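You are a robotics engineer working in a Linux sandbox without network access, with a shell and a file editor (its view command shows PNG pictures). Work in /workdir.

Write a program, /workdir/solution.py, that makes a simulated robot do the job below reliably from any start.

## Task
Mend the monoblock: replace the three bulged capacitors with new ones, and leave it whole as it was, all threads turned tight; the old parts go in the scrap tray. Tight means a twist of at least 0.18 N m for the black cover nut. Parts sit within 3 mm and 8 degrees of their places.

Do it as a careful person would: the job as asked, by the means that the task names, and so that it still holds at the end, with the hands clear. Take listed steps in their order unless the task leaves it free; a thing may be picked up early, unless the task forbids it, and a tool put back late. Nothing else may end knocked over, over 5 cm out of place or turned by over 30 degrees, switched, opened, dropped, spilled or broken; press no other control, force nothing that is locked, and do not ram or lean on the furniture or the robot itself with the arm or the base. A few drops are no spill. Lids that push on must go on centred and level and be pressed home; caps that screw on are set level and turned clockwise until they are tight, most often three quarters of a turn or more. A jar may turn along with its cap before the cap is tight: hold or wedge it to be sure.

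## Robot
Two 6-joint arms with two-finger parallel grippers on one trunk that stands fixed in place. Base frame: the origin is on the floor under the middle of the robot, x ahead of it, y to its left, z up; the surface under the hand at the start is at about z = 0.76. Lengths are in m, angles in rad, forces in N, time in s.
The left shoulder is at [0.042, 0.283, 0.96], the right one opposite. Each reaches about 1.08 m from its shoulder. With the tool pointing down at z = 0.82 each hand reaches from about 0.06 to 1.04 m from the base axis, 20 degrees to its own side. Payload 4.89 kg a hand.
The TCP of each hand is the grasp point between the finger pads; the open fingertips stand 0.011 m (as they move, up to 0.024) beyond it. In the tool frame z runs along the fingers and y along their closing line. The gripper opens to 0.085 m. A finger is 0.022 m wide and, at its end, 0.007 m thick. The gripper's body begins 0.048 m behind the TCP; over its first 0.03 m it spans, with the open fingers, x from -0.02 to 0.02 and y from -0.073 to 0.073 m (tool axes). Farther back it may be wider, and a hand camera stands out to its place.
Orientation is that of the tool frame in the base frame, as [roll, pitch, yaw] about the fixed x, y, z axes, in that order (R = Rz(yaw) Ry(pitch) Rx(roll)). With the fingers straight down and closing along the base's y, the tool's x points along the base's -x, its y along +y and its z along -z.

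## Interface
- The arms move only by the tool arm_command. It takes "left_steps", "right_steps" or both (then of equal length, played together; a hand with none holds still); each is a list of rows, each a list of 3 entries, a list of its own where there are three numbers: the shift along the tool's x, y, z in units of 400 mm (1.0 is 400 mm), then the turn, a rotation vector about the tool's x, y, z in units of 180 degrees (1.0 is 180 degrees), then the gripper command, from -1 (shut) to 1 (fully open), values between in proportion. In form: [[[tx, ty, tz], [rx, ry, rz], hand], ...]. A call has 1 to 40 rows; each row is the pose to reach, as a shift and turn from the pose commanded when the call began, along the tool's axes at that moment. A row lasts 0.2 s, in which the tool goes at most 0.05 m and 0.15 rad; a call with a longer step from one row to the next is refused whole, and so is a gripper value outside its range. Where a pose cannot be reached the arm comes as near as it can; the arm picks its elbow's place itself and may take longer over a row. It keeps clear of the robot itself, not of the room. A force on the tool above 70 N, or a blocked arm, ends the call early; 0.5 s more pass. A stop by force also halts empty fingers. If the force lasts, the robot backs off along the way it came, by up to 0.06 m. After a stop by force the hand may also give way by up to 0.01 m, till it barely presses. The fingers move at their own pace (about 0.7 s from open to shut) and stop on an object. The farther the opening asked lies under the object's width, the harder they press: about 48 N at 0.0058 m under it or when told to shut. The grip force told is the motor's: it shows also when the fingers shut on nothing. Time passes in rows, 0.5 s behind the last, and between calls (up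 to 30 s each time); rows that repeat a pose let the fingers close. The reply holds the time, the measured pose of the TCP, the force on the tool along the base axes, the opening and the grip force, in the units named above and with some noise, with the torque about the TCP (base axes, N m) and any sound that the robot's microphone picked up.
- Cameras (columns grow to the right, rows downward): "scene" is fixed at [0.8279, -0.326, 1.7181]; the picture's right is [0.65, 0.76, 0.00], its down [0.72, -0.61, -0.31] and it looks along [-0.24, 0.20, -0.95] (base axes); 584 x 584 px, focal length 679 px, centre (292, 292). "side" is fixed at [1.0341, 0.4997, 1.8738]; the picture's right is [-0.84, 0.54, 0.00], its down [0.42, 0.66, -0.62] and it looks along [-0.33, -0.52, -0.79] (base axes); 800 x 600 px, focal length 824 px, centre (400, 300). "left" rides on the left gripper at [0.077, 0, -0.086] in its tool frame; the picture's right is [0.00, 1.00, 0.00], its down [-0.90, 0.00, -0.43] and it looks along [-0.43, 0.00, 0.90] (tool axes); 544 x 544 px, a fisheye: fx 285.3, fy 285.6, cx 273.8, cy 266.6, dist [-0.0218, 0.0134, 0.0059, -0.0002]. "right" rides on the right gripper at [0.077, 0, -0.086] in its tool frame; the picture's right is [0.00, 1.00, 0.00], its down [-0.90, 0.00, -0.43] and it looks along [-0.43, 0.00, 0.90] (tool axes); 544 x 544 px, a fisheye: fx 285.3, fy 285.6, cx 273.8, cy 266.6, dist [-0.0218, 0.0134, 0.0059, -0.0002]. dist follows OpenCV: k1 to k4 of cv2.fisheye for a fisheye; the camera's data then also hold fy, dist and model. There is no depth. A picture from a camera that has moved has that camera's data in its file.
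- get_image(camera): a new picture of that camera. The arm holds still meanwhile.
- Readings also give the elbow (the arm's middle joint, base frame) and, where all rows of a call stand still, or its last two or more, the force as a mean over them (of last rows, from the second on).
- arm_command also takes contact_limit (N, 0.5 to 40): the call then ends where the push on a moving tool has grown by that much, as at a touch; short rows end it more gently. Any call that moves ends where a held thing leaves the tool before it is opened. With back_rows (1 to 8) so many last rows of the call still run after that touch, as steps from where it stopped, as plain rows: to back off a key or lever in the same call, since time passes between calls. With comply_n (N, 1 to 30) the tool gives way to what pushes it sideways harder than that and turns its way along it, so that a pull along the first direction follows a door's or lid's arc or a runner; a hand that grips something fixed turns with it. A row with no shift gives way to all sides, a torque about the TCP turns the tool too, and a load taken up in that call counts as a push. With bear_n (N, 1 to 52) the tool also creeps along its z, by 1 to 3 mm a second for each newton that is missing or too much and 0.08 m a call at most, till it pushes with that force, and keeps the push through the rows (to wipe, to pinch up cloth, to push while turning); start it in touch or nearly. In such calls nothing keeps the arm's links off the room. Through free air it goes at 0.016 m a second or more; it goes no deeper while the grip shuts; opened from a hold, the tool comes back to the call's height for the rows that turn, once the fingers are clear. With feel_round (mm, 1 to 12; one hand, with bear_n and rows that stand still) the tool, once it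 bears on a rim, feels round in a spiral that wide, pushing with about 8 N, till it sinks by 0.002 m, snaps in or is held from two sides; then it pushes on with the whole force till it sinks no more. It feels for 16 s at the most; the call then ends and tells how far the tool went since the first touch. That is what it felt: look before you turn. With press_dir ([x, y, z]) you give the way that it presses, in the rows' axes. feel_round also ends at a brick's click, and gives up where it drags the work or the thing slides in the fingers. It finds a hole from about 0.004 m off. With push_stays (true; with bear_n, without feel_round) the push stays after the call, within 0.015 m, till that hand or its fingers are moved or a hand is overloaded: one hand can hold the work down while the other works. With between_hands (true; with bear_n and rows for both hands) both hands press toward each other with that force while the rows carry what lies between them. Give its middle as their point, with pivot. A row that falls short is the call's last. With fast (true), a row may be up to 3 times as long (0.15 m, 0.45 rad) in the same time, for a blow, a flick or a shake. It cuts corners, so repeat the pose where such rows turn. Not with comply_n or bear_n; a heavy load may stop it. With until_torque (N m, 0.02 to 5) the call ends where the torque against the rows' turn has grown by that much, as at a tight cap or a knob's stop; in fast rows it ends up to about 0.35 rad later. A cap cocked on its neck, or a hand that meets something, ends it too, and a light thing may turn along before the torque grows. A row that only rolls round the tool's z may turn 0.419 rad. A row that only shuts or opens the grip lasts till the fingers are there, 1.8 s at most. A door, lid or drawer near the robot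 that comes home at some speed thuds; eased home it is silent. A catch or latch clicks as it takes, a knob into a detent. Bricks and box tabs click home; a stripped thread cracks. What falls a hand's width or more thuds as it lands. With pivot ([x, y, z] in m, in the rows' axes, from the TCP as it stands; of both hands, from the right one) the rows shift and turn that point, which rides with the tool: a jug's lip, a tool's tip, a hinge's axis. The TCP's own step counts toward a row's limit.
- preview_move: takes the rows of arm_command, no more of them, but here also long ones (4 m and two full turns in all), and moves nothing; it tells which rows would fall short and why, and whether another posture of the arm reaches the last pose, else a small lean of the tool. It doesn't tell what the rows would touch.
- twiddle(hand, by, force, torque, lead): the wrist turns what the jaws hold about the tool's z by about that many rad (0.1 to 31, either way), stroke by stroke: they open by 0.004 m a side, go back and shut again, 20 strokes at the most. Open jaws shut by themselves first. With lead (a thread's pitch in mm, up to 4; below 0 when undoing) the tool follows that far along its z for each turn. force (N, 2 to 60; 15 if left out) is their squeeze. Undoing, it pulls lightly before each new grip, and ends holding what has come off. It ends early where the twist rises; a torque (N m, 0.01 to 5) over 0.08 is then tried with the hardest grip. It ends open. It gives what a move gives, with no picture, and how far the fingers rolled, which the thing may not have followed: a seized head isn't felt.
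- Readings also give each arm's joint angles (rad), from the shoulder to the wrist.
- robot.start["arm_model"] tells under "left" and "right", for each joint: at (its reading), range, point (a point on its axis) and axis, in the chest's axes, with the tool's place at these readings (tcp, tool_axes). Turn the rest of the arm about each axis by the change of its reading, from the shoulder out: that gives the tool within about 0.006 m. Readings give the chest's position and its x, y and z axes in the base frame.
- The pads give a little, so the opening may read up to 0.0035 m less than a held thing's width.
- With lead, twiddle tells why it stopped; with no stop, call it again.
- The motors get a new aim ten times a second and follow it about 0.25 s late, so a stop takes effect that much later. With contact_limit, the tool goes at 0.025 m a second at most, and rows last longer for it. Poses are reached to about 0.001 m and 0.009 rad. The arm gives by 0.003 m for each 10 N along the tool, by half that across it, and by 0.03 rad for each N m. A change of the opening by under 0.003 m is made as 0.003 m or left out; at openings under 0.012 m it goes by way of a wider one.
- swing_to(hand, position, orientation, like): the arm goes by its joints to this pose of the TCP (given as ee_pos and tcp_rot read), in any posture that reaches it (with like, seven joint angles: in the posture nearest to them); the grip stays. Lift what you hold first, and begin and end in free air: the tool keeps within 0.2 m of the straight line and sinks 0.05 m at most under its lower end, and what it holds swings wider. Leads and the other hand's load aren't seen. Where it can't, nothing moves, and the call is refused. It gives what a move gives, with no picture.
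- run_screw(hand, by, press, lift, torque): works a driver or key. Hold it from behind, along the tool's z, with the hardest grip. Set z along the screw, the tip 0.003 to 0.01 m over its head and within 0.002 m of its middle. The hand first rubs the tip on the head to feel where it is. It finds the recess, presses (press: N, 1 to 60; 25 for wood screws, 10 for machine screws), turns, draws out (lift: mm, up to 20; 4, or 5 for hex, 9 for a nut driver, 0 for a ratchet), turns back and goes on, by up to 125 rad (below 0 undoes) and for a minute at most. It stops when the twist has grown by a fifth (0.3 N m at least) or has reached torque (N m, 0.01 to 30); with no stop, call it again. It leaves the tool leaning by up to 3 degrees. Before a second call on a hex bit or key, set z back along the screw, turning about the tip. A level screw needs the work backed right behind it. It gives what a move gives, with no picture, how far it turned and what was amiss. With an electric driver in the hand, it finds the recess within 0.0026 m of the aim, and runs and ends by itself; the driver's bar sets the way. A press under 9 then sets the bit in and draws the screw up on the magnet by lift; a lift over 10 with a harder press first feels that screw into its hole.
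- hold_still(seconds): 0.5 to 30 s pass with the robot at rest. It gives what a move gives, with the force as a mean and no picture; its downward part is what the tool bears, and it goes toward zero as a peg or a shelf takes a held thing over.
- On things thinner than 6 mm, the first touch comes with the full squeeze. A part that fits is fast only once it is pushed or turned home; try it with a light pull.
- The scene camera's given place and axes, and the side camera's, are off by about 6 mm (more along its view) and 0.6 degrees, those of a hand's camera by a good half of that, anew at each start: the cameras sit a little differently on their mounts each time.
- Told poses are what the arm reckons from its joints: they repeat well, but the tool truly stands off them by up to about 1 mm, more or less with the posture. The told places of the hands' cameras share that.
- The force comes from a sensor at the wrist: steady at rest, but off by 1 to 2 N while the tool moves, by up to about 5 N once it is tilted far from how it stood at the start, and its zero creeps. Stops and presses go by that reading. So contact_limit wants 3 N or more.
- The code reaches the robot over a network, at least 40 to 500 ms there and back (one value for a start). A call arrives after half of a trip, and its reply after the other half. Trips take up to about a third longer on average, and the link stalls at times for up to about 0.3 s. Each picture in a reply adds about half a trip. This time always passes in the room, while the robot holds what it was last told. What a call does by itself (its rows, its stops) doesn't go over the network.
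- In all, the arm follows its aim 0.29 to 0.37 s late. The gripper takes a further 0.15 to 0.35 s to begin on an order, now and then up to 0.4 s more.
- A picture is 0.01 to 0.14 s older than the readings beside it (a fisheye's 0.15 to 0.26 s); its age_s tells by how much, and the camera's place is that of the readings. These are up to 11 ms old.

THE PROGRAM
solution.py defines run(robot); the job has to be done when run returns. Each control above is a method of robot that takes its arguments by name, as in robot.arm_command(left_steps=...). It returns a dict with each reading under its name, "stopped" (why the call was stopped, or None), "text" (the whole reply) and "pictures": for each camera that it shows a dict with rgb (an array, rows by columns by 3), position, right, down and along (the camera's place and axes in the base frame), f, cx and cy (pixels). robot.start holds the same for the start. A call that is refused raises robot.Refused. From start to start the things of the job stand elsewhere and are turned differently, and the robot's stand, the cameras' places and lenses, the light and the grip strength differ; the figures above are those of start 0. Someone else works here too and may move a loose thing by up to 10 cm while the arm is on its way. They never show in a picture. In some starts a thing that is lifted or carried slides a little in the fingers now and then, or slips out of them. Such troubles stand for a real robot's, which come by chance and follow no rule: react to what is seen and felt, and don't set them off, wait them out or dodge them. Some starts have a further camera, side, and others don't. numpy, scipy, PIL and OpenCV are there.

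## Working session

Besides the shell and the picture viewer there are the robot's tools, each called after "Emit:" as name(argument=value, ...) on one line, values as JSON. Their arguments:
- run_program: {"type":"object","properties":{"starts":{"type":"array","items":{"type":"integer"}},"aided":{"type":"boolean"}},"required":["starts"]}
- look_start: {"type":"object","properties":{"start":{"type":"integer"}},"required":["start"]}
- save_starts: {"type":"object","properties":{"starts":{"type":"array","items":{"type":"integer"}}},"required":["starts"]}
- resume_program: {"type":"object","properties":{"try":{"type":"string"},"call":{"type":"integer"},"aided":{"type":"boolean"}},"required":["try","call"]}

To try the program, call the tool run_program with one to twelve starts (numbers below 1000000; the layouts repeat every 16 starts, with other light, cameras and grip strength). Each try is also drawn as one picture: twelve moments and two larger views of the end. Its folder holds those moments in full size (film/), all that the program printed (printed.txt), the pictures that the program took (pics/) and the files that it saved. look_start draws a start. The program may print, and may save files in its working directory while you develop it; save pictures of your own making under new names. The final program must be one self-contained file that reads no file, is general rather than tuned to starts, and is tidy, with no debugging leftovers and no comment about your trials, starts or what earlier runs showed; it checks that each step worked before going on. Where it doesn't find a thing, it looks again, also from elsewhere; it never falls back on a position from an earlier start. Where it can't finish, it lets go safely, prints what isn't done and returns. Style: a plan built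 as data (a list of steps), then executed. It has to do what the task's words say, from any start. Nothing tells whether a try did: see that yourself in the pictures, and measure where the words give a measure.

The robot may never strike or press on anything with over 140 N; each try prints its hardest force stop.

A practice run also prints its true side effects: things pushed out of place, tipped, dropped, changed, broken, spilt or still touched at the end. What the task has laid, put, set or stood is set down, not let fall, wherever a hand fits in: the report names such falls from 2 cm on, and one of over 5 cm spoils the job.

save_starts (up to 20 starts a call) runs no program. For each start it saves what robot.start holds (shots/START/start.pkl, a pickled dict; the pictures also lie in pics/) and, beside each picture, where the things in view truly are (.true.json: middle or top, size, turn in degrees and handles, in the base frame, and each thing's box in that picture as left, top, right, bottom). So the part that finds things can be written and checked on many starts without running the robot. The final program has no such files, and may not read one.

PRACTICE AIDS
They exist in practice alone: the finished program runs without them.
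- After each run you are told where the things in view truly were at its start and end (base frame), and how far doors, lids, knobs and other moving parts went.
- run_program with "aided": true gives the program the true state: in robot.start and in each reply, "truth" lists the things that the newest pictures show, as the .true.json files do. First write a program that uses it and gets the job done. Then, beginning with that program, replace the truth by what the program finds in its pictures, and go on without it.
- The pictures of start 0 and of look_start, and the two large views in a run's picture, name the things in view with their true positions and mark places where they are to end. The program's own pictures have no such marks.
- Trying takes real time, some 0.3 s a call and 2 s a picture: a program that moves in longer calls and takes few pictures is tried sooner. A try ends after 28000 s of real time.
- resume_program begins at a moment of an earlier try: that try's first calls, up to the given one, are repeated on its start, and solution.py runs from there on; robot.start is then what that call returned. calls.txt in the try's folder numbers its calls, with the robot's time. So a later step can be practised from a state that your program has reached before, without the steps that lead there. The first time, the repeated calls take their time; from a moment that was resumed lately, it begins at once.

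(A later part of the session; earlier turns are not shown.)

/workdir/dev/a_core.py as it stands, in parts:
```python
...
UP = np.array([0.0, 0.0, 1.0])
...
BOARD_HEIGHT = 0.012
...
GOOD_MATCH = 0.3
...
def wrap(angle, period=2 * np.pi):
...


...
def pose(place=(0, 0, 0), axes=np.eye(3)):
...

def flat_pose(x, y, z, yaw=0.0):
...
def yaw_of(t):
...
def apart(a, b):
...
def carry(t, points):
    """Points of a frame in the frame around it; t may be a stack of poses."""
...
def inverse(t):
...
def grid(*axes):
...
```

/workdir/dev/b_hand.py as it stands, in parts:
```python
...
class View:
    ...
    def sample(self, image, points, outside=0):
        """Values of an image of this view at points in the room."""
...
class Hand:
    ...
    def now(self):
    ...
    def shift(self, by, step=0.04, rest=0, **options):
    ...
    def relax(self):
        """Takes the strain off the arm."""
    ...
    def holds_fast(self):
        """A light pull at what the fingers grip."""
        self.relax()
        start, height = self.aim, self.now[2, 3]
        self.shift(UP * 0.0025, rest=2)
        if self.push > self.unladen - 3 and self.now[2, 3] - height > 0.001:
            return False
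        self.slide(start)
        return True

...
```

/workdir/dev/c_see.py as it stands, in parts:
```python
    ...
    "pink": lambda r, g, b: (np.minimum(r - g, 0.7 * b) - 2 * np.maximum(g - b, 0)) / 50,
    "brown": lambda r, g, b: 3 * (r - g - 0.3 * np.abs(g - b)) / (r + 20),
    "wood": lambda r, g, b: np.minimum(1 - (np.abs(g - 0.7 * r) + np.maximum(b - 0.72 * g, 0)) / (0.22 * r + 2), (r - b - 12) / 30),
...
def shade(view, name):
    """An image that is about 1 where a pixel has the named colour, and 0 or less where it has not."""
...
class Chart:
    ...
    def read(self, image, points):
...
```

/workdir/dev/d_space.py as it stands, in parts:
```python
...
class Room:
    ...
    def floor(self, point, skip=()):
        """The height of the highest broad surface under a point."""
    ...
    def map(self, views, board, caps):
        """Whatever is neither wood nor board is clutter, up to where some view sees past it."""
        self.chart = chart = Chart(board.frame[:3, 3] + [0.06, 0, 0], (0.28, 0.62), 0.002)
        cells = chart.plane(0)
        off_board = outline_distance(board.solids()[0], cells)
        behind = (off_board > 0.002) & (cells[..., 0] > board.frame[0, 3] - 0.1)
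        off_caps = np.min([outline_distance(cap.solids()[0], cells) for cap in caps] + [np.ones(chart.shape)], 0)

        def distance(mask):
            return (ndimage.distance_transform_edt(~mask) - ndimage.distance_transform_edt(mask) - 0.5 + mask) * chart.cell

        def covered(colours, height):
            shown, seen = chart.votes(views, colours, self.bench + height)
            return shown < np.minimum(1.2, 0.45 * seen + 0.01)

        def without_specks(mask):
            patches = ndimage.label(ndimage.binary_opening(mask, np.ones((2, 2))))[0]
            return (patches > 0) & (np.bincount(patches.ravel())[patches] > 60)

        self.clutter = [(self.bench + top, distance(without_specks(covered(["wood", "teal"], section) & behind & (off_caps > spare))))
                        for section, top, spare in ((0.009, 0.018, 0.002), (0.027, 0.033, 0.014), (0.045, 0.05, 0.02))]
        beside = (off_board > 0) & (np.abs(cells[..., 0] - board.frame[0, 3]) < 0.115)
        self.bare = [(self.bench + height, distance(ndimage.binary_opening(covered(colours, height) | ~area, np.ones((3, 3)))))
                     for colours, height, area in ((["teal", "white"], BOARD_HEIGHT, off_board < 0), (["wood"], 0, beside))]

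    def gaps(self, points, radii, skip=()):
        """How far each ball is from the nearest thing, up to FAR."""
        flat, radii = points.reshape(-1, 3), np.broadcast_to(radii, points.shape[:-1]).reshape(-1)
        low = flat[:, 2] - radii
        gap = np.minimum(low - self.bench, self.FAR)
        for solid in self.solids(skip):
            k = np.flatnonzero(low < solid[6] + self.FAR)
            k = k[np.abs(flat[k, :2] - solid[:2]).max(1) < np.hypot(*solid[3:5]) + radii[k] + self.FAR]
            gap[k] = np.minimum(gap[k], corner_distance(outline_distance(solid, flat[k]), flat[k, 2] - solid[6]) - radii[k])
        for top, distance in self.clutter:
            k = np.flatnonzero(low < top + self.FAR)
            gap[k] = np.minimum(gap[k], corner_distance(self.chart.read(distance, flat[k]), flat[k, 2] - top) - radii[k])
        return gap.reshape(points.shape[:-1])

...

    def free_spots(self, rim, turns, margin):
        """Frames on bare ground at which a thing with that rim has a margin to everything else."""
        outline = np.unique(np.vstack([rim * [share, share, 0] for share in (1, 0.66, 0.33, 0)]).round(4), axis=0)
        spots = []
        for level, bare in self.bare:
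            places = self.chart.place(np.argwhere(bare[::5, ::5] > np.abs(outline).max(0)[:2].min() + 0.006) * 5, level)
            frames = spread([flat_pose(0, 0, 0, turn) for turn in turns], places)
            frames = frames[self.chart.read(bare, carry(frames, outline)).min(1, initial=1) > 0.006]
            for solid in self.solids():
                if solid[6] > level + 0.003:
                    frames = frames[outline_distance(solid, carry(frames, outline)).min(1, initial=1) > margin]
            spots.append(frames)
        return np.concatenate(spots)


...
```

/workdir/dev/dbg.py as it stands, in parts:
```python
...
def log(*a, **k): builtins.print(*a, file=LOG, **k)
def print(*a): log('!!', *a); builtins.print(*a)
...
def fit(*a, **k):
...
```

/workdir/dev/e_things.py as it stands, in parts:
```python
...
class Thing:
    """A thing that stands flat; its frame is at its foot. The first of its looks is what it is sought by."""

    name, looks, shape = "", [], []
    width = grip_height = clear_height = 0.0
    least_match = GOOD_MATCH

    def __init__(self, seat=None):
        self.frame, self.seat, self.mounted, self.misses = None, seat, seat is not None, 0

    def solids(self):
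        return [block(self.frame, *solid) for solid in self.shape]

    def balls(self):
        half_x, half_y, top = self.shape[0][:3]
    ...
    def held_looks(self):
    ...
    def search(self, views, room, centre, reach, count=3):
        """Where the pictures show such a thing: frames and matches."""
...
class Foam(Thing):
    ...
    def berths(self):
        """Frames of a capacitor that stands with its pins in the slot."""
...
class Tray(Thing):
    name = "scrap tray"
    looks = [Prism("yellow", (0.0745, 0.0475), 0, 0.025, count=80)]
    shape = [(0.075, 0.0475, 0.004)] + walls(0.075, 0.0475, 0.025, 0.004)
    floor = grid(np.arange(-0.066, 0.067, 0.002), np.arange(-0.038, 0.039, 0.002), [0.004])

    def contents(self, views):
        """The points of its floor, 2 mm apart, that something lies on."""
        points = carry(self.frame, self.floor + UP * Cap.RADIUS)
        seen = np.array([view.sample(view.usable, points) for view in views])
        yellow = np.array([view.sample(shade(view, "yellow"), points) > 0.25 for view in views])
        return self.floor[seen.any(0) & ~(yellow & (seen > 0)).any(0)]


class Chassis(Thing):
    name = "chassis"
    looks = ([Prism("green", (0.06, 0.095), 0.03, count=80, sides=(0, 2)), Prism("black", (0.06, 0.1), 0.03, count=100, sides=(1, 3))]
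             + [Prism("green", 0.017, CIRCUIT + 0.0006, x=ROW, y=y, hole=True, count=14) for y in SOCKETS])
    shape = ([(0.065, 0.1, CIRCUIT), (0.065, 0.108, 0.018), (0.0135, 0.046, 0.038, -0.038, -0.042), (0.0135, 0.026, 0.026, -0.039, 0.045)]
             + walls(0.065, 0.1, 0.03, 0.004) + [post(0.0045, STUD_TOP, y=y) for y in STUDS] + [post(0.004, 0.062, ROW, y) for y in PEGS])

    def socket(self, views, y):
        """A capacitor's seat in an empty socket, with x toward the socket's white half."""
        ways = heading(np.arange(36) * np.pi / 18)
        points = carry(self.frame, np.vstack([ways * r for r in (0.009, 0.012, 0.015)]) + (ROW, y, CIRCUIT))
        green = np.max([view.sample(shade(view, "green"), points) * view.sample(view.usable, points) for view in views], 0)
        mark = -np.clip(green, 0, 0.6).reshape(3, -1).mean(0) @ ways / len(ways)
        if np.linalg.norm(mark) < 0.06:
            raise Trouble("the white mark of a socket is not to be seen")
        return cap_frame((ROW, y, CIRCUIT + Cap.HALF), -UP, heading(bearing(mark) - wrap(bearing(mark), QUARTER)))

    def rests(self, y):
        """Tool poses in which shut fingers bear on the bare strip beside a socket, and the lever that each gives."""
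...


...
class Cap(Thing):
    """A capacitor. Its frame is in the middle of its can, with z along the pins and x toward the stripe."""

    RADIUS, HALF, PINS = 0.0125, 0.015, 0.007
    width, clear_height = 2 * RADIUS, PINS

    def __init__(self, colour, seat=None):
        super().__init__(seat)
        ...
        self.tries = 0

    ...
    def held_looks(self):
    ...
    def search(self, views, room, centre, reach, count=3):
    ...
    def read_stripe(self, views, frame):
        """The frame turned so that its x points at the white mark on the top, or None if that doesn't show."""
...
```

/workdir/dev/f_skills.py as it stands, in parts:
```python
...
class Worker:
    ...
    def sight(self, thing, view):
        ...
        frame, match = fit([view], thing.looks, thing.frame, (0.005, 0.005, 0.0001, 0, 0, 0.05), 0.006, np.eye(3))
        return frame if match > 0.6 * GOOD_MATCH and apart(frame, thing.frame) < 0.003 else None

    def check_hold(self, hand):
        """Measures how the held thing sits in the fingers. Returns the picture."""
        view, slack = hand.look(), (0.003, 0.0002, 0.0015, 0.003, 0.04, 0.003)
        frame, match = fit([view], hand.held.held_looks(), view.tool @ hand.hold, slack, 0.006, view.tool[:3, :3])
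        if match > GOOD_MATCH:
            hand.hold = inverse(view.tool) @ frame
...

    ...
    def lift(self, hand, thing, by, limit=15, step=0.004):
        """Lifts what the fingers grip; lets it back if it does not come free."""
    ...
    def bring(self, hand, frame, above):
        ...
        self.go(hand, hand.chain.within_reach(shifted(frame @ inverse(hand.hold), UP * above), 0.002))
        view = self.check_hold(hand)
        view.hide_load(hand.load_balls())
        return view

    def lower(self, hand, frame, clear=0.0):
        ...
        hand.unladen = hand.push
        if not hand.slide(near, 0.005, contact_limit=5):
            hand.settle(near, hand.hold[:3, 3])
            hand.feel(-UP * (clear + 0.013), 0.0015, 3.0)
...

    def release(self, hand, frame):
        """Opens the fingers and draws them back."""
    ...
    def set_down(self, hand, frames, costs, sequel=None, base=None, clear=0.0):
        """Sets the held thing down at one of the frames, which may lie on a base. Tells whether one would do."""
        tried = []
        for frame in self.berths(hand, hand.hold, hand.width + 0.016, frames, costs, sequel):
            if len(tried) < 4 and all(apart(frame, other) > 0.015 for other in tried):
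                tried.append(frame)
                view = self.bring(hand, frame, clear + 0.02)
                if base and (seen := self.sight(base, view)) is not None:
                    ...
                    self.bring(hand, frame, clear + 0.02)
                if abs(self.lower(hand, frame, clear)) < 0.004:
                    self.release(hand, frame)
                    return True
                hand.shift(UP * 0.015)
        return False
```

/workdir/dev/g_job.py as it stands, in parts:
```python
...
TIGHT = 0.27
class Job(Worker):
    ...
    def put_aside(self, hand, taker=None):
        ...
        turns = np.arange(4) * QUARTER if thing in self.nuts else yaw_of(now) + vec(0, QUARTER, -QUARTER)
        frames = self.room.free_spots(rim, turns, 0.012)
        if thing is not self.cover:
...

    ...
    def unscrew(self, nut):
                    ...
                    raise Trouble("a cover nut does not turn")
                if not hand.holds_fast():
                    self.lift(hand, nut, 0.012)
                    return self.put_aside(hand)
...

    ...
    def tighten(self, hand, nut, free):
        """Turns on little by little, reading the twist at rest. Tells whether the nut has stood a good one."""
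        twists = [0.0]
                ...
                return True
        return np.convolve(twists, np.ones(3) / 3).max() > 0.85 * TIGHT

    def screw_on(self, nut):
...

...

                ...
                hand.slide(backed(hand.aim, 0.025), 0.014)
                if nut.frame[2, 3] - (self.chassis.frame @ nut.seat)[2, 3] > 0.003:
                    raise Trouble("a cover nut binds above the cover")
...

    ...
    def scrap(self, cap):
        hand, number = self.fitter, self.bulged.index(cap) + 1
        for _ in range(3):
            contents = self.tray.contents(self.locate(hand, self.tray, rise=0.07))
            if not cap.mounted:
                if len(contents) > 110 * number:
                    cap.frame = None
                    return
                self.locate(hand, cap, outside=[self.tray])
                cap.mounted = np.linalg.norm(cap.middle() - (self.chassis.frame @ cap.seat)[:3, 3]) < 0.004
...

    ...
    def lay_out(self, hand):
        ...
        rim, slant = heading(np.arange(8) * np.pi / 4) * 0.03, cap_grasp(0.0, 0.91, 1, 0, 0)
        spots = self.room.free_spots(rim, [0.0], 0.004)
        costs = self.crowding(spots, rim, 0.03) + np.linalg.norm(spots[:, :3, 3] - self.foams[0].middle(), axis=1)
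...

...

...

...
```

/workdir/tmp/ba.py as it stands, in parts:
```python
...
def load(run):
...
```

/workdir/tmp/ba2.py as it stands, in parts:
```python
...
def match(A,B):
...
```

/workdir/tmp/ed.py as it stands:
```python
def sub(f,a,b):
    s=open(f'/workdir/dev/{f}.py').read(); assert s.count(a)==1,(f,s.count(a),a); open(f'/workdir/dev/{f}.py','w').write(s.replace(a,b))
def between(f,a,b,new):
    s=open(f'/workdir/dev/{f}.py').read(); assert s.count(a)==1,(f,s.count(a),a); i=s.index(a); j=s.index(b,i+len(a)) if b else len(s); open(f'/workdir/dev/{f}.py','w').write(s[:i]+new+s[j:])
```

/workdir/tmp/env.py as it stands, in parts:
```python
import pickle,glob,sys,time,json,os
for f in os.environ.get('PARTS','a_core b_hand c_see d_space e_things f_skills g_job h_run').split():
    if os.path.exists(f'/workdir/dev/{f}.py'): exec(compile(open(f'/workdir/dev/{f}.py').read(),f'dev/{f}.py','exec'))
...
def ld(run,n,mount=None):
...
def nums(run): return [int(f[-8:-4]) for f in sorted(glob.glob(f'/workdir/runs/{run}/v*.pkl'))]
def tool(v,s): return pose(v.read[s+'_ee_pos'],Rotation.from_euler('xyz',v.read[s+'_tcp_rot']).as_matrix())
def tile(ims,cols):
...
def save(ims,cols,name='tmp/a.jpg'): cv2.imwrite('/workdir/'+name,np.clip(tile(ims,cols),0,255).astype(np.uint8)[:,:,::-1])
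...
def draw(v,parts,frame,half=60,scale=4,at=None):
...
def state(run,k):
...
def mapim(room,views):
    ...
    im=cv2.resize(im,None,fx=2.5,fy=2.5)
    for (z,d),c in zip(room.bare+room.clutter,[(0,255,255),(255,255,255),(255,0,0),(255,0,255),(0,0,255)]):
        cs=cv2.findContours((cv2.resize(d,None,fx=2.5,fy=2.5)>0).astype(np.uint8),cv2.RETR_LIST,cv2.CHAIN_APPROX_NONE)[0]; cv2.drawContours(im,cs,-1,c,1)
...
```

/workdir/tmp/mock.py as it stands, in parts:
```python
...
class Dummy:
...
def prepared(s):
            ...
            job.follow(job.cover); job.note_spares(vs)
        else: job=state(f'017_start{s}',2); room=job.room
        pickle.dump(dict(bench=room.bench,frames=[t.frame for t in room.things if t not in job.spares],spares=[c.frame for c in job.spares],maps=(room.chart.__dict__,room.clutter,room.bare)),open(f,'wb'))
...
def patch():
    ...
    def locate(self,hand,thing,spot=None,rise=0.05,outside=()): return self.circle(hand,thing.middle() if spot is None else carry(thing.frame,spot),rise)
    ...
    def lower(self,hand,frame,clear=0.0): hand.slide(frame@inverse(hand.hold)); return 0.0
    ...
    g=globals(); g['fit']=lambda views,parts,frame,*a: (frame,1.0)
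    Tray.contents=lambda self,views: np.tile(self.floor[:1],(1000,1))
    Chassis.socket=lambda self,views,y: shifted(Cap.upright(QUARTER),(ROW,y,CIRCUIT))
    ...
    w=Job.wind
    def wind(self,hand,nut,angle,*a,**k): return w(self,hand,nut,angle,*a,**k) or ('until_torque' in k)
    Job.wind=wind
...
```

View /workdir/tmp/a.jpg

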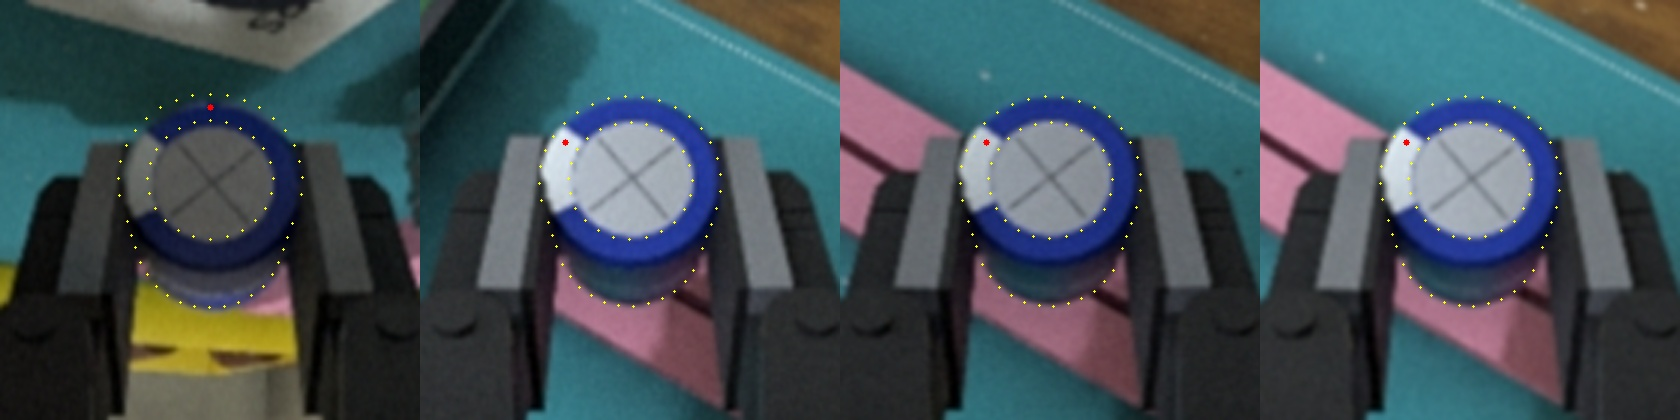

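```bash
cd /workdir; cat > tmp/t1.py <<'E'
exec(open('/workdir/tmp/env.py').read())
import re
# stripe reading on held, upright caps vs truth
for s in (0,1,2,5,6,8,13):
    run=f'019_start{s}'
    L=open(f'runs/{run}/log.txt').read().split('\n'); out=[]
    for i,l in enumerate(L):
        if l.startswith('   hold new'):
            n=int(re.match(r'\s*\[(\d+)\]',L[i-1]).group(1)); v=ld(run,n); fr=v.tool@v.hold[1]
            cap=Cap('blue'); fr=fit([v],cap.held_looks(),fr,(0.003, 0.0002, 0.0015, 0.003, 0.04, 0.003),0.006,v.tool[:3,:3])[0]
            T=[t for t in v.truth if 'new' in t['name'] and np.linalg.norm(np.array(t['centre'])-fr[:3,3])<0.01]
            v.usable[:]=1; m=cap.read_stripe([v],fr)
            if T and T[0].get('tilt',0)<5: out.append('%d:%s/%.0f'%(n,'None' if m is None else '%.0f'%wrap(np.degrees(yaw_of(m))-T[0]['yaw']-180,360),wrap(np.degrees(yaw_of(fr))-T[0]['yaw']-180,360)))
            else: out.append('%d:(%s)'%(n,'None' if m is None else 'ok'))
    print(s,*out)
E
python3 tmp/t1.py
```

```text
0 403:(None) 427:(ok) 429:-4/-3 460:4/1 489:(ok) 491:-4/-2 520:3/0 552:(ok) 554:(ok) 579:(ok) 581:(ok) 600:(ok) 602:(ok) 624:(ok) 626:(ok) 697:(ok) 699:(ok) 721:(ok) 723:(ok) 757:(ok) 759:(ok) 783:(ok) 785:(ok) 807:(ok) 809:(ok) 831:(ok) 833:(ok) 907:(ok) 909:(ok) 931:(ok) 933:(ok) 955:(ok) 957:(ok) 977:(ok) 979:(ok) 1004:(ok) 1006:(ok) 1028:(ok) 1030:(ok) 1052:(ok) 1054:(ok) 1129:(ok) 1131:(ok) 1153:(ok) 1155:(ok) 1180:(ok) 1182:(ok) 1205:(ok) 1207:(ok) 1231:(ok) 1233:(ok) 1255:(ok) 1257:(ok) 1279:(ok) 1281:(ok) 1356:(ok) 1358:(ok) 1380:(ok) 1382:(ok) 1406:(ok) 1408:(ok) 1430:(ok) 1432:(ok) 1451:(ok) 1453:(ok) 1475:(ok) 1477:(ok) 1505:(ok) 1507:(ok) 1578:(ok) 1580:(ok) 1602:(ok) 1604:(ok) 1626:(ok) 1628:(ok) 1653:(ok) 1655:(ok) 1688:(ok) 1690:(ok) 1712:(ok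) 1714:(ok) 1791:(ok) 1793:(ok) 1815:(ok) 1817:(ok) 1836:(ok) 1838:(ok) 1859:(ok) 1861:(ok) 1883:(ok) 1885:(ok) 1910:(ok) 1912:(ok)
1 385:(None) 411:(None) 433:(ok) 435:0/12 444:-0/12 452:0/12 484:1/2 494:1/2 503:-1/2 533:(ok) 535:-2/-1 562:6/1 593:(ok) 616:(ok) 618:-1/-1 646:5/0
2 380:(None) 406:(ok) 408:-2/-3 438:-0/-0 471:(None) 494:(ok) 496:-0/-12 505:0/-12 514:0/-12 523:-0/-12 532:0/-12 540:-1/-13 549:-0/-13 557:-0/-13 587:(ok) 617:(ok) 639:(ok) 641:-0/-2 668:1/-1
5 387:(None) 411:(ok) 436:(ok) 438:0/-3 467:-4/-1 495:(ok) 497:-2/-4 526:4/-0 556:(ok) 558:-1/-3 587:-2/0
6 384:(ok) 386:-1/-1 418:-3/0 428:-3/0 438:-2/-0 469:(ok) 471:-0/-1 503:-0/-1 536:(None) 560:(ok) 562:-0/0 591:6/-1
8 381:(None) 404:(ok) 406:0/-1 436:2/0 468:(ok) 470:-1/-1 499:4/-1 532:(None) 557:(ok) 559:-1/5 588:-2/-1
13 390:-1/-0 398:-1/0 406:-1/0 441:(ok) 466:(ok) 468:-1/-25 477:-1/-25 486:-1/-25 495:-1/-25 504:-1/-25 513:-1/-25 521:-1/-24 547:(ok) 557:1/5 590:(None) 613:(ok) 615:-1/-1 644:6/-1
```

```bash
cd /workdir; cat > tmp/t2.py <<'E'
exec(open('/workdir/tmp/env.py').read())
import re
D=[]
for s in (0,1,2,5,6,8,13):
    run=f'019_start{s}'
    L=open(f'runs/{run}/log.txt').read().split('\n')
    for i,l in enumerate(L):
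        if l.startswith('   contents'):
            ns=[int(re.match(r'\s*\[(\d+)\]',x).group(1)) for x in L[max(i-9,0):i] if '] pic' in x][-3:]
            m=re.search(r'tray<(\S+) (\S+) (\S+) y(\S+)',L[i-1]); fr=flat_pose(*map(float,m.groups()[:3]),np.radians(float(m.group(4))))
            vs=[ld(run,n) for n in ns]
            T={tuple(t['centre']):t for v in vs for t in v.truth if 'bulged' in t['name']}
            inside=[t for t in T.values() if np.abs(carry(inverse(fr),t['centre'])[:2]-0).max()<0.075 and abs(carry(inverse(fr),t['centre'])[1])<0.047]
            D.append((s,ns,fr,inside))
pickle.dump(D,open('tmp/trays.pkl','wb'))
for s,ns,fr,inside in D:
    vs=[ld(f'019_start{s}',n) for n in ns]; tr=Tray(); tr.frame=fr
    points = carry(fr, tr.floor + UP * Cap.RADIUS)
    seen = np.array([view.sample(view.usable, points) for view in vs])>0
    y=np.array([view.sample(shade(view, "yellow"), points) for view in vs])
    rel=y/np.array([np.percentile(a[b],75) for a,b in zip(y,seen)])[:,None]
    print(s,ns[0],[t.get('tilt',0) for t in inside],'seen %.2f'%seen.any(0).mean(),[int((seen.any(0)&~((y>th)&seen).any(0)).sum()) for th in (0.25,0.45)],[int((seen.any(0)&~((rel>th)&seen).any(0)).sum()) for th in (0.4,0.55,0.7)],np.percentile(y[seen],75).round(2))
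E
python3 tmp/t2.py
```

```text
0 234 [] seen 1.00 [0, 5] [3, 9, 29] 0.98
0 274 [90] seen 1.00 [187, 210] [202, 224, 249] 0.97
0 280 [90] seen 1.00 [190, 211] [207, 221, 250] 0.97
0 320 [90, 90] seen 1.00 [335, 381] [365, 400, 453] 0.96
0 326 [90, 90] seen 1.00 [339, 387] [362, 399, 460] 0.95
0 365 [90, 90, 90] seen 1.00 [527, 584] [562, 600, 674] 0.92
1 239 [] seen 1.00 [0, 0] [0, 0, 0] 0.9
1 279 [90] seen 1.00 [178, 201] [178, 188, 203] 0.9
1 285 [90] seen 1.00 [180, 206] [182, 194, 206] 0.9
1 324 [90, 90] seen 1.00 [325, 356] [326, 344, 365] 0.89
1 330 [90, 90] seen 1.00 [321, 356] [319, 343, 362] 0.88
1 366 [90, 90, 90] seen 1.00 [491, 537] [488, 519, 553] 0.88
2 228 [] seen 1.00 [2, 7] [6, 18, 44] 1.1
2 269 [90] seen 1.00 [166, 206] [196, 225, 260] 1.08
2 275 [90] seen 1.00 [169, 205] [193, 228, 253] 1.08
2 317 [90, 30] seen 1.00 [312, 349] [341, 376, 412] 1.05
2 323 [90, 30] seen 1.00 [306, 345] [340, 371, 414] 1.05
2 361 [90, 30, 90] seen 1.00 [484, 535] [529, 566, 650] 1.01
5 235 [] seen 1.00 [1, 7] [5, 12, 55] 1.01
5 274 [90] seen 1.00 [168, 209] [195, 222, 289] 0.98
5 280 [90] seen 1.00 [183, 214] [202, 231, 299] 0.98
5 321 [90, 90] seen 1.00 [314, 378] [355, 400, 484] 0.95
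5 327 [90, 90] seen 1.00 [312, 382] [362, 398, 482] 0.95
5 367 [90, 90, 90] seen 1.00 [515, 600] [556, 615, 710] 0.9
6 235 [] seen 1.00 [0, 0] [0, 0, 9] 0.91
6 274 [90] seen 1.00 [185, 206] [193, 208, 213] 0.9
6 280 [90] seen 1.00 [181, 207] [188, 203, 216] 0.9
6 318 [90, 90] seen 1.00 [325, 365] [334, 358, 382] 0.9
6 324 [90, 90] seen 1.00 [325, 364] [335, 359, 382] 0.9
6 363 [90, 90, 0] seen 1.00 [358, 436] [386, 433, 468] 0.9
8 232 [] seen 1.00 [0, 0] [0, 1, 7] 1.08
8 272 [90] seen 1.00 [129, 154] [148, 160, 183] 1.07
8 278 [90] seen 1.00 [130, 154] [148, 163, 181] 1.07
8 318 [90, 90] seen 1.00 [274, 317] [304, 331, 362] 1.06
8 324 [90, 90] seen 1.00 [272, 314] [303, 333, 363] 1.06
8 362 [90, 90, 90] seen 1.00 [430, 484] [464, 504, 550] 1.03
13 237 [] seen 1.00 [0, 0] [0, 0, 4] 1.01
13 273 [90] seen 1.00 [191, 206] [201, 214, 232] 1.0
13 279 [90] seen 1.00 [192, 208] [200, 222, 236] 1.0
13 320 [90, 90] seen 1.00 [336, 380] [358, 391, 416] 0.99
13 326 [90, 90] seen 1.00 [340, 379] [361, 391, 413] 0.99
13 364 [90, 90, 90] seen 1.00 [490, 540] [519, 558, 594] 0.98
```

```bash
cd /workdir; cat > tmp/t3.py <<'E'
exec(open('/workdir/tmp/env.py').read())
D=pickle.load(open('tmp/trays.pkl','rb')); ims=[]
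def q(p): 
    r,g,b=p.T; return 'r %s g/r %s b/g %s'%(np.percentile(r,[10,50,90]).round(),np.percentile(g/r,[10,50,90]).round(2),np.percentile(b/g,[10,50,90]).round(2))
for s,ns,fr,inside in D:
    if len(inside)!=3: continue
    vs=[ld(f'019_start{s}',n) for n in ns]
    P=np.vstack([v.sample(v.rgb,np.array(t['centre'])+np.random.default_rng(0).uniform(-.006,.006,(50,3))) for v in vs for t in inside])
    print(s,'brown',q(P))
    job=state(f'019_start{s}',2); V=[v for v in job.views[8:]]
    for nm,pts in (('pink',carry(job.foams[0].frame,grid([-.008,.008],np.linspace(-.05,.05,11),[0.013]))),('red',carry(job.cover.frame,grid([-.03,.03],np.linspace(-.05,.05,11),[0.046]))),('wood',carry(job.board.frame,grid([-.13,-.15],np.linspace(-.3,.3,21),[0.0])))):
        P=np.vstack([v.sample(v.rgb,pts)[v.sample(v.usable,pts)>0] for v in V]); print('    ',nm,q(P+0.1))
    ims.append(draw(vs[1],[],fr,130,1))
save(ims,4)
E
python3 tmp/t3.py
```

```text
0 brown r [ 69.  82. 101.] g/r [0.59 0.63 0.76] b/g [0.57 0.66 0.85]
     pink r [134. 197. 216.] g/r [0.6  0.63 0.63] b/g [1.03 1.06 1.07]
     red r [132. 170. 209.] g/r [0.3  0.38 0.44] b/g [0.81 0.89 0.92]
     wood r [ 72. 156. 188.] g/r [0.73 0.77 0.82] b/g [0.52 0.68 0.96]
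1 brown r [53. 68. 88.] g/r [0.64 0.69 0.87] b/g [0.59 0.7  0.93]
     pink r [122. 174. 193.] g/r [0.66 0.7  0.71] b/g [1.1  1.12 1.14]
     red r [115. 151. 178.] g/r [0.34 0.43 0.49] b/g [0.88 0.95 0.99]
     wood r [ 59. 118. 151.] g/r [0.81 0.86 0.94] b/g [0.57 0.76 0.97]
2 brown r [ 46.  70. 138.] g/r [0.6  0.69 0.98] b/g [0.28 0.77 0.97]
     pink r [168. 179. 194.] g/r [0.65 0.66 0.67] b/g [1.14 1.15 1.17]
     red r [123. 148. 175.] g/r [0.3  0.38 0.42] b/g [0.88 0.91 0.97]
     wood r [ 53. 141. 168.] g/r [0.76 0.8  0.88] b/g [0.57 0.83 1.01]
5 brown r [52. 70. 94.] g/r [0.58 0.64 0.79] b/g [0.55 0.68 0.92]
     pink r [167. 176. 196.] g/r [0.63 0.64 0.65] b/g [1.11 1.12 1.15]
     red r [116. 148. 173.] g/r [0.29 0.38 0.41] b/g [0.86 0.9  0.96]
     wood r [ 64. 154. 187.] g/r [0.74 0.79 0.89] b/g [0.55 0.84 0.98]
6 brown r [ 88. 107. 154.] g/r [0.67 0.73 0.96] b/g [0.59 0.76 0.94]
     pink r [211. 245. 255.] g/r [0.68 0.71 0.78] b/g [1.12 1.13 1.15]
     red r [172. 209. 254.] g/r [0.35 0.43 0.51] b/g [0.9  0.96 1.01]
     wood r [ 75. 197. 234.] g/r [0.82 0.87 0.95] b/g [0.59 0.75 1.02]
8 brown r [56. 66. 86.] g/r [0.6  0.65 0.82] b/g [0.56 0.69 0.91]
     pink r [127. 168. 185.] g/r [0.62 0.65 0.66] b/g [1.08 1.1  1.11]
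     red r [114. 151. 180.] g/r [0.31 0.39 0.45] b/g [0.85 0.91 0.96]
     wood r [ 61. 132. 155.] g/r [0.76 0.8  0.85] b/g [0.55 0.7  0.99]
13 brown r [62. 73. 96.] g/r [0.62 0.67 0.82] b/g [0.66 0.76 0.98]
     pink r [ 45. 170. 189.] g/r [0.64 0.68 1.07] b/g [1.13 1.19 2.04]
     red r [126. 160. 189.] g/r [0.32 0.41 0.48] b/g [0.94 1.02 1.05]
     wood r [ 68. 143. 164.] g/r [0.78 0.83 0.9 ] b/g [0.6  0.77 1.11]
```

View /workdir/tmp/a.jpg

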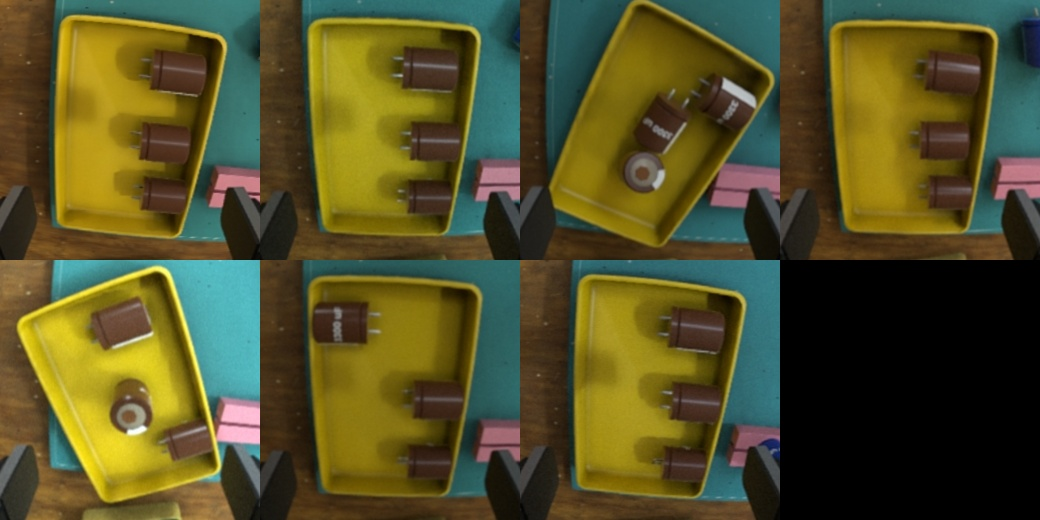

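```bash
cd /workdir; cat > tmp/t4.py <<'E'
import re,sys,glob
for run in sys.argv[1:]:
  for d in sorted(glob.glob(f'runs/{run}_start*')):
    L=open(d+'/log.txt').read().split('\n')
    for i,l in enumerate(L):
        if l.startswith('   tighten'):
            j=i-1; out=[]
            while 'until_torque' not in L[j]:
                m=re.search(r'Tz (\S+) w (\S+) (\S+)',L[j])
                if m: out.append(('%d'%round(100*float(m.group(1))))+('o' if float(m.group(2))>0.03 else '')); g=m.group(3) if len(out)==1 else g
                j-=1
            print(d[5:],'grip',g,'|',re.search(r'Tz (\S+)',L[j]).group(1),'|',*out[::-1],'|',l.split()[-1],'after',*[re.search(r'Tz (\S+)',x).group(1) for x in L[i+1:i+3] if 'Tz' in x])
E
python3 tmp/t4.py 019
```

```text
019_start1 grip 41.6 | -0.12 | -2o -2o -6 9 14 16 21 15 8 13 22 21 28 38 | True after 0.0 -0.04
019_start1 grip 41.7 | -0.12 | 1o 0o 7 7 11 16 24 10 -2 11 24 28 28 | True after 0.0 0.0
019_start13 grip 43.9 | -0.02 | -4o -1o 4 4 7 8 10 16 27 21 24 33 | True after -0.02 -0.06
019_start13 grip 43.3 | -0.18 | 1o 0o 5 21 36 | True after 0.0 0.0
019_start5 grip 26.9 | -0.17 | 1o 1o -4 14 18 9 9 12 20 19 25 27 26 23 26 19 18 17 12 6 8 19 25 29 25 28 19 19 14 | True after 0.01 0.01
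019_start5 grip 26.3 | -0.08 | -2o 0o 0 11 11 13 7 6 19 21 18 19 22 25 26 27 | True after -0.01 -0.04
019_start6 grip 32.5 | -0.14 | -1o -1o 6 3 1 16 18 19 24 27 26 | True after -0.01 -0.02
019_start6 grip 33.3 | -0.03 | -2o -2o -1 -5 1 11 10 9 17 21 21 23 27 27 | True after -0.01 -0.01
019_start8 grip 43.5 | -0.14 | 1o 1o 4 8 7 17 17 18 27 24 33 | True after 0.01 -0.01
019_start8 grip 44.1 | -0.2 | -1o -1o -14 10 19 31 35 | True after -0.01 -0.02
```

```bash
cd /workdir; cat > tmp/e1.py <<'E'
exec(open('/workdir/tmp/ed.py').read())
sub('g_job','''        view = self.check_hold(hand)
        if (marked''','''        view = self.check_hold(hand)
        view.usable[:] = 1
        if (marked''')
sub('e_things','''    least_match = GOOD_MATCH
''','''    least_match, play = GOOD_MATCH, 0.003
''')
sub('e_things','''    width, clear_height = 2 * RADIUS, PINS
''','''    width, clear_height = 2 * RADIUS, PINS
    play = 0.006
''')
sub('f_skills','apart(frame, thing.frame) < 0.003 else None','apart(frame, thing.frame) < thing.play else None')
# bar not on the note
between('d_space','''        self.bare = [(self.bench + height''','''    def gaps''','''        grounds = ((["teal", "white"], BOARD_HEIGHT, off_board < 0), (["teal"], BOARD_HEIGHT, off_board < 0), (["wood"], 0, beside))
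        self.bare = [(self.bench + height, colours, distance(ndimage.binary_opening(covered(colours, height) | ~area, np.ones((3, 3)))))
                     for colours, height, area in grounds]

''')
sub('d_space','''    def free_spots(self, rim, turns, margin):
        """Frames on bare ground at which a thing with that rim has a margin to everything else."""''','''    def free_spots(self, rim, colour, turns, margin):
        """Frames on bare ground at which a thing with that rim and colour shows, and has a margin to everything else."""''')
sub('d_space','''        for level, bare in self.bare:
''','''        for level, bare in ((level, bare) for level, colours, bare in self.bare if colour not in colours):
''')
sub('d_space','''        return np.concatenate(spots)''','''        return np.unique(np.concatenate(spots), axis=0)''')
sub('g_job','self.room.free_spots(rim, turns, 0.012)','self.room.free_spots(rim, thing.looks[0].colour, turns, 0.012)')
sub('g_job','self.room.free_spots(rim, [0.0], 0.004)','self.room.free_spots(rim, "blue", [0.0], 0.004)')
# pull test
between('b_hand','''        self.relax()
        start, height''','''        if self.push > self.unladen - 3''','''        start, height = self.aim, self.now[2, 3]
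        self.shift(UP * (height + 0.0025 - start[2, 3]), rest=2)
''')
sub('g_job','''                if not hand.holds_fast():
                    self.lift(hand, nut, 0.012)''','''                if self.backed_off(nut) > 0.0025 and not hand.holds_fast():
                    self.lift(hand, nut, 0.012)''')
sub('g_job','''                if nut.frame[2, 3] - (self.chassis.frame @ nut.seat)[2, 3] > 0.003:''','''                if self.backed_off(nut) > 0.003:''')
sub('g_job','''    def wind(self''','''    def backed_off(self, nut):
        return nut.frame[2, 3] - (self.chassis.frame @ nut.seat)[2, 3]

    def wind(self''')
between('f_skills','''        frame, match = fit([view], hand.held.held_looks()''','''        if match > GOOD_MATCH:''','''        known, *slid = (fit([view], hand.held.held_looks(), view.tool @ pose(slide) @ hand.hold, slack, 0.006, view.tool[:3, :3])
                        for slide in ((0, 0, 0), (0, 0, 0.004), (0.003, 0, 0.002), (-0.003, 0, 0.002)))
        frame, match = max([known] + [one for one in slid if one[1] > known[1] + 0.15], key=lambda one: one[1])
''')
sub('f_skills','''        if not hand.slide(near, 0.005, contact_limit=5):
''','''        if not hand.slide(near, 0.005, contact_limit=5) and hand.push < hand.unladen + 3:
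''')
between('f_skills','''        tried = []
        for frame in self.berths''','''                view = self.bring''','''        tried, heights = [], []
        for frame in self.berths(hand, hand.hold, hand.width + 0.016, frames, costs, sequel):
            if len(tried) < 4 and all(apart(frame, other) > 0.015 for other in tried):
                tried.append(frame)
''')
sub('f_skills','''                if abs(self.lower(hand, frame, clear)) < 0.004:
                    self.release(hand, frame)
                    return True
''','''                heights.append(self.lower(hand, frame, clear))
                level_ground = not base and len(heights) > 1 and np.ptp(heights[-2:]) < 0.0015 and heights[-1] > -0.007
                if abs(heights[-1]) < (0.003 if clear else 0.004) or level_ground:
                    self.release(hand, frame)
                    return True
''')
# tray
between('e_things','''        seen = np.array([view.sample(view.usable, points) for view in views])
        yellow''','''class Chassis''','''        seen = np.array([view.sample(view.usable, points) for view in views]) > 0
        yellow = np.array([view.sample(shade(view, "yellow"), points) for view in views]) * seen
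        return self.floor[seen.any(0) & (yellow.max(0) < 0.55 * np.percentile(yellow.max(0), 60))]


''')
sub('g_job','''        hand, number = self.fitter, self.bulged.index(cap) + 1
''','''        hand = self.fitter
''')
sub('g_job','''            if not cap.mounted:
                if len(contents) > 110 * number:
                    cap.frame = None
                    return
                self.locate(hand, cap, outside=[self.tray])''','''            grown, self.tray.filled = len(contents) - self.tray.filled, len(contents)
            if not cap.mounted:
                if grown > 35:
                    cap.frame = None
                    return
                self.locate(hand, cap, outside=[self.tray])''')
sub('e_things','''np.arange(-0.038, 0.039, 0.002), [0.004])
''','''np.arange(-0.038, 0.039, 0.002), [0.004])
    filled = 0
''')
sub('c_see','''lambda r, g, b: 3 * (r - g - 0.3 * np.abs(g - b)) / (r + 20),''','''lambda r, g, b: 5 * np.min([0.88 * r - g, 2 * (g - b), 1.5 * g - 0.66 * r], axis=0) / (r + 20),''')
sub('g_job','''        return np.convolve(twists, np.ones(3) / 3).max() > 0.85 * TIGHT''','''        return np.convolve(twists[:-6], np.ones(3) / 3).max() > 0.2''')
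sub('g_job','''reading the twist at rest. Tells whether the nut has stood a good one."""''','''reading the twist at rest, till it is good or the fingers slip at one that will do."""''')
E
python3 tmp/e1.py
python3 - <<'E'
exec(open('/workdir/tmp/ed.py').read())
s=open('/workdir/tmp/mock.py').read()
s=s.replace("else: job=state(f'017_start{s}',2); room=job.room","else: job=state(f'017_start{s}',2); room=job.room; room.map(job.views,job.board,job.loose)")
s=s.replace("Tray.contents=lambda self,views: np.tile(self.floor[:1],(1000,1))","Tray.contents=lambda self,views: np.tile(self.floor[:1],(self.filled+100,1))")
open('/workdir/tmp/mock.py','w').write(s)
s=open('/workdir/tmp/env.py').read()
s=s.replace("zip(room.bare+room.clutter,[(0,255,255),(255,255,255),","zip([(z,d) for z,_,d in room.bare]+room.clutter,[(0,255,255),(0,255,0),(255,255,255),")
open('/workdir/tmp/env.py','w').write(s)
E
cat > tmp/t5.py <<'E'
exec(open('/workdir/tmp/env.py').read())
D=pickle.load(open('tmp/trays.pkl','rb')); ims=[]; last=None
for s,ns,fr,inside in D:
    vs=[ld(f'019_start{s}',n) for n in ns]; tr=Tray(); tr.frame=fr
    print('\n%d:'%s if s!=last else '',len(tr.contents(vs)),end=''); last=s
for s in (0,1,6,13):
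    run=f'019_start{s}'; ns=nums(run); c=state(run,6)
    n0=[int(l.split()[-3]) for l in open(f'runs/{run}/log.txt') if l.startswith('== step 7')][0]
    for n in [n for n in ns if n>n0][1:5:3]:
        v=ld(run,n); ims.append(cv2.resize(v.rgb,(300,300))); ims.append(cv2.resize(np.dstack([np.clip(shade(v,'brown'),0,1)*255]*3),(300,300)))
save(ims,4)
E
python3 tmp/t5.py
```

```text
0: 9 228 226 405 404 605
1: 0 206 208 359 362 543
2: 18 228 229 377 373 571
5: 12 227 234 397 403 629
6: 0 211 210 370 371 454
8: 1 167 170 338 338 511
13: 0 217 226 398 398 568
```

View /workdir/tmp/a.jpg

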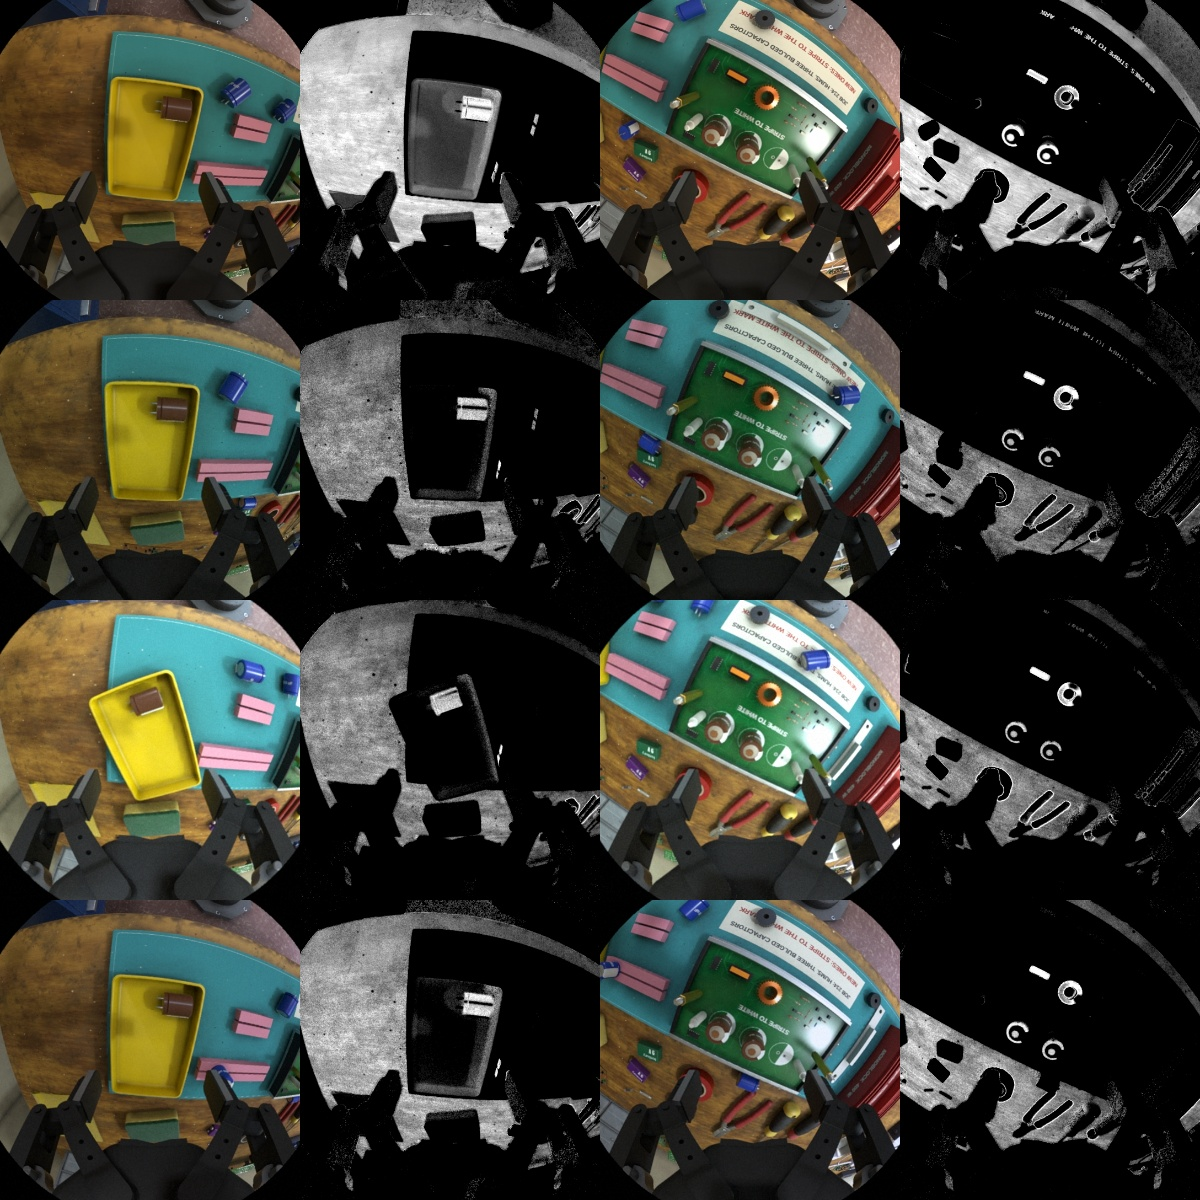

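```bash
cd /workdir; python3 - <<'E'
exec(open('/workdir/tmp/ed.py').read())
sub('c_see','[0.88 * r - g, 2 * (g - b), 1.5 * g - 0.66 * r]','[0.9 * r - g, 2 * (g - b), 1.5 * g - 0.66 * r, 1.4 * b - 0.63 * g]')
E
cat > tmp/t6.py <<'E'
exec(open('/workdir/tmp/env.py').read())
for s in (0,1,2,5,6,8,13):
    run=f'019_start{s}'; ns=nums(run); job=state(run,8)
    n0=[int(l.split()[-3]) for l in open(f'runs/{run}/log.txt') if l.startswith('== step 8')][0]
    ns=[n for n in ns if n>n0]
    for part in (ns[:3],ns[3:6]):
        vs=[ld(run,n) for n in part]; T=np.array([t['centre'] for v in vs for t in v.truth if 'bulged' in t['name']])
        c=vs[1].tool[:3,3]*[1,1,0]+UP*0.79
        F=Cap('brown').search(vs,job.room,c,0.13)
        print(s,part[0],[('%.2f'%m,'T%.0f'%(1000*d) if (d:=np.linalg.norm(T-f[:3,3],axis=1).min())<0.012 else (f[:3,3]-job.chassis.frame[:3,3]).round(3).tolist()) for f,m in F])
E
python3 tmp/t6.py
```

```text
0 326 [('0.43', 'T3'), ('0.35', [-0.155, -0.257, 0.007]), ('0.34', 'T3'), ('0.29', [-0.156, -0.368, 0.015]), ('0.28', [-0.155, -0.2, 0.008])]
0 332 [('0.36', [0.097, 0.084, 0.003]), ('0.33', [0.096, 0.054, 0.005]), ('0.25', [0.147, 0.068, -0.008]), ('0.24', [0.148, 0.086, 0.027])]
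1 330 [('0.39', 'T2'), ('0.38', 'T3'), ('0.18', [0.121, -0.202, -0.001])]
1 336 [('0.33', [0.15, 0.067, 0.005]), ('0.24', [0.151, 0.099, 0.015]), ('0.23', [0.095, 0.053, 0.008])]
2 323 [('0.38', [0.095, -0.186, 0.008]), ('0.33', [-0.155, -0.369, 0.017]), ('0.23', [-0.017, -0.309, 0.005]), ('0.14', [0.114, -0.224, -0.002])]
2 329 [('0.31', [0.095, 0.067, 0.009]), ('0.30', [0.151, 0.065, 0.006]), ('0.26', [0.096, 0.089, 0.006]), ('0.16', [0.153, 0.09, 0.032])]
5 327 [('0.45', 'T2'), ('0.44', [0.09, -0.204, 0.019]), ('0.36', 'T3'), ('0.33', [-0.155, -0.371, 0.009]), ('0.29', [-0.156, -0.304, 0.016]), ('0.20', [0.115, -0.203, -0.004])]
5 333 [('0.32', [0.151, 0.065, 0.004]), ('0.31', [0.096, 0.091, 0.005]), ('0.30', [0.096, 0.05, 0.007]), ('0.19', [0.151, 0.087, 0.034])]
6 324 [('0.56', 'T3'), ('0.40', 'T3'), ('0.20', [0.141, -0.198, 0.032]), ('0.18', [0.037, -0.462, -0.005])]
6 330 [('0.38', [0.166, 0.063, 0.007]), ('0.29', [0.099, -0.138, 0.014]), ('0.22', [0.148, 0.006, 0.014]), ('0.19', [0.152, 0.09, 0.031]), ('0.16', [0.12, -0.081, 0.026])]
8 324 [('0.36', [0.089, -0.213, 0.025]), ('0.35', 'T3'), ('0.34', 'T3'), ('0.33', [-0.155, -0.254, 0.007]), ('0.28', [-0.155, -0.199, 0.008]), ('0.14', [0.12, -0.204, -0.001])]
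8 330 [('0.29', [0.094, 0.069, 0.012]), ('0.27', [0.151, 0.069, -0.01]), ('0.26', [0.098, 0.088, 0.002]), ('0.18', [0.152, 0.09, 0.026])]
13 326 [('0.42', 'T3'), ('0.38', 'T3'), ('0.16', [0.114, -0.225, 0.016]), ('0.16', [0.119, -0.203, 0.006])]
13 332 [('0.32', [0.097, -0.132, 0.005]), ('0.31', [0.153, 0.066, 0.004]), ('0.26', [0.134, 0.028, -0.005]), ('0.24', [0.096, -0.002, 0.008]), ('0.21', [0.153, 0.091, 0.03])]
```

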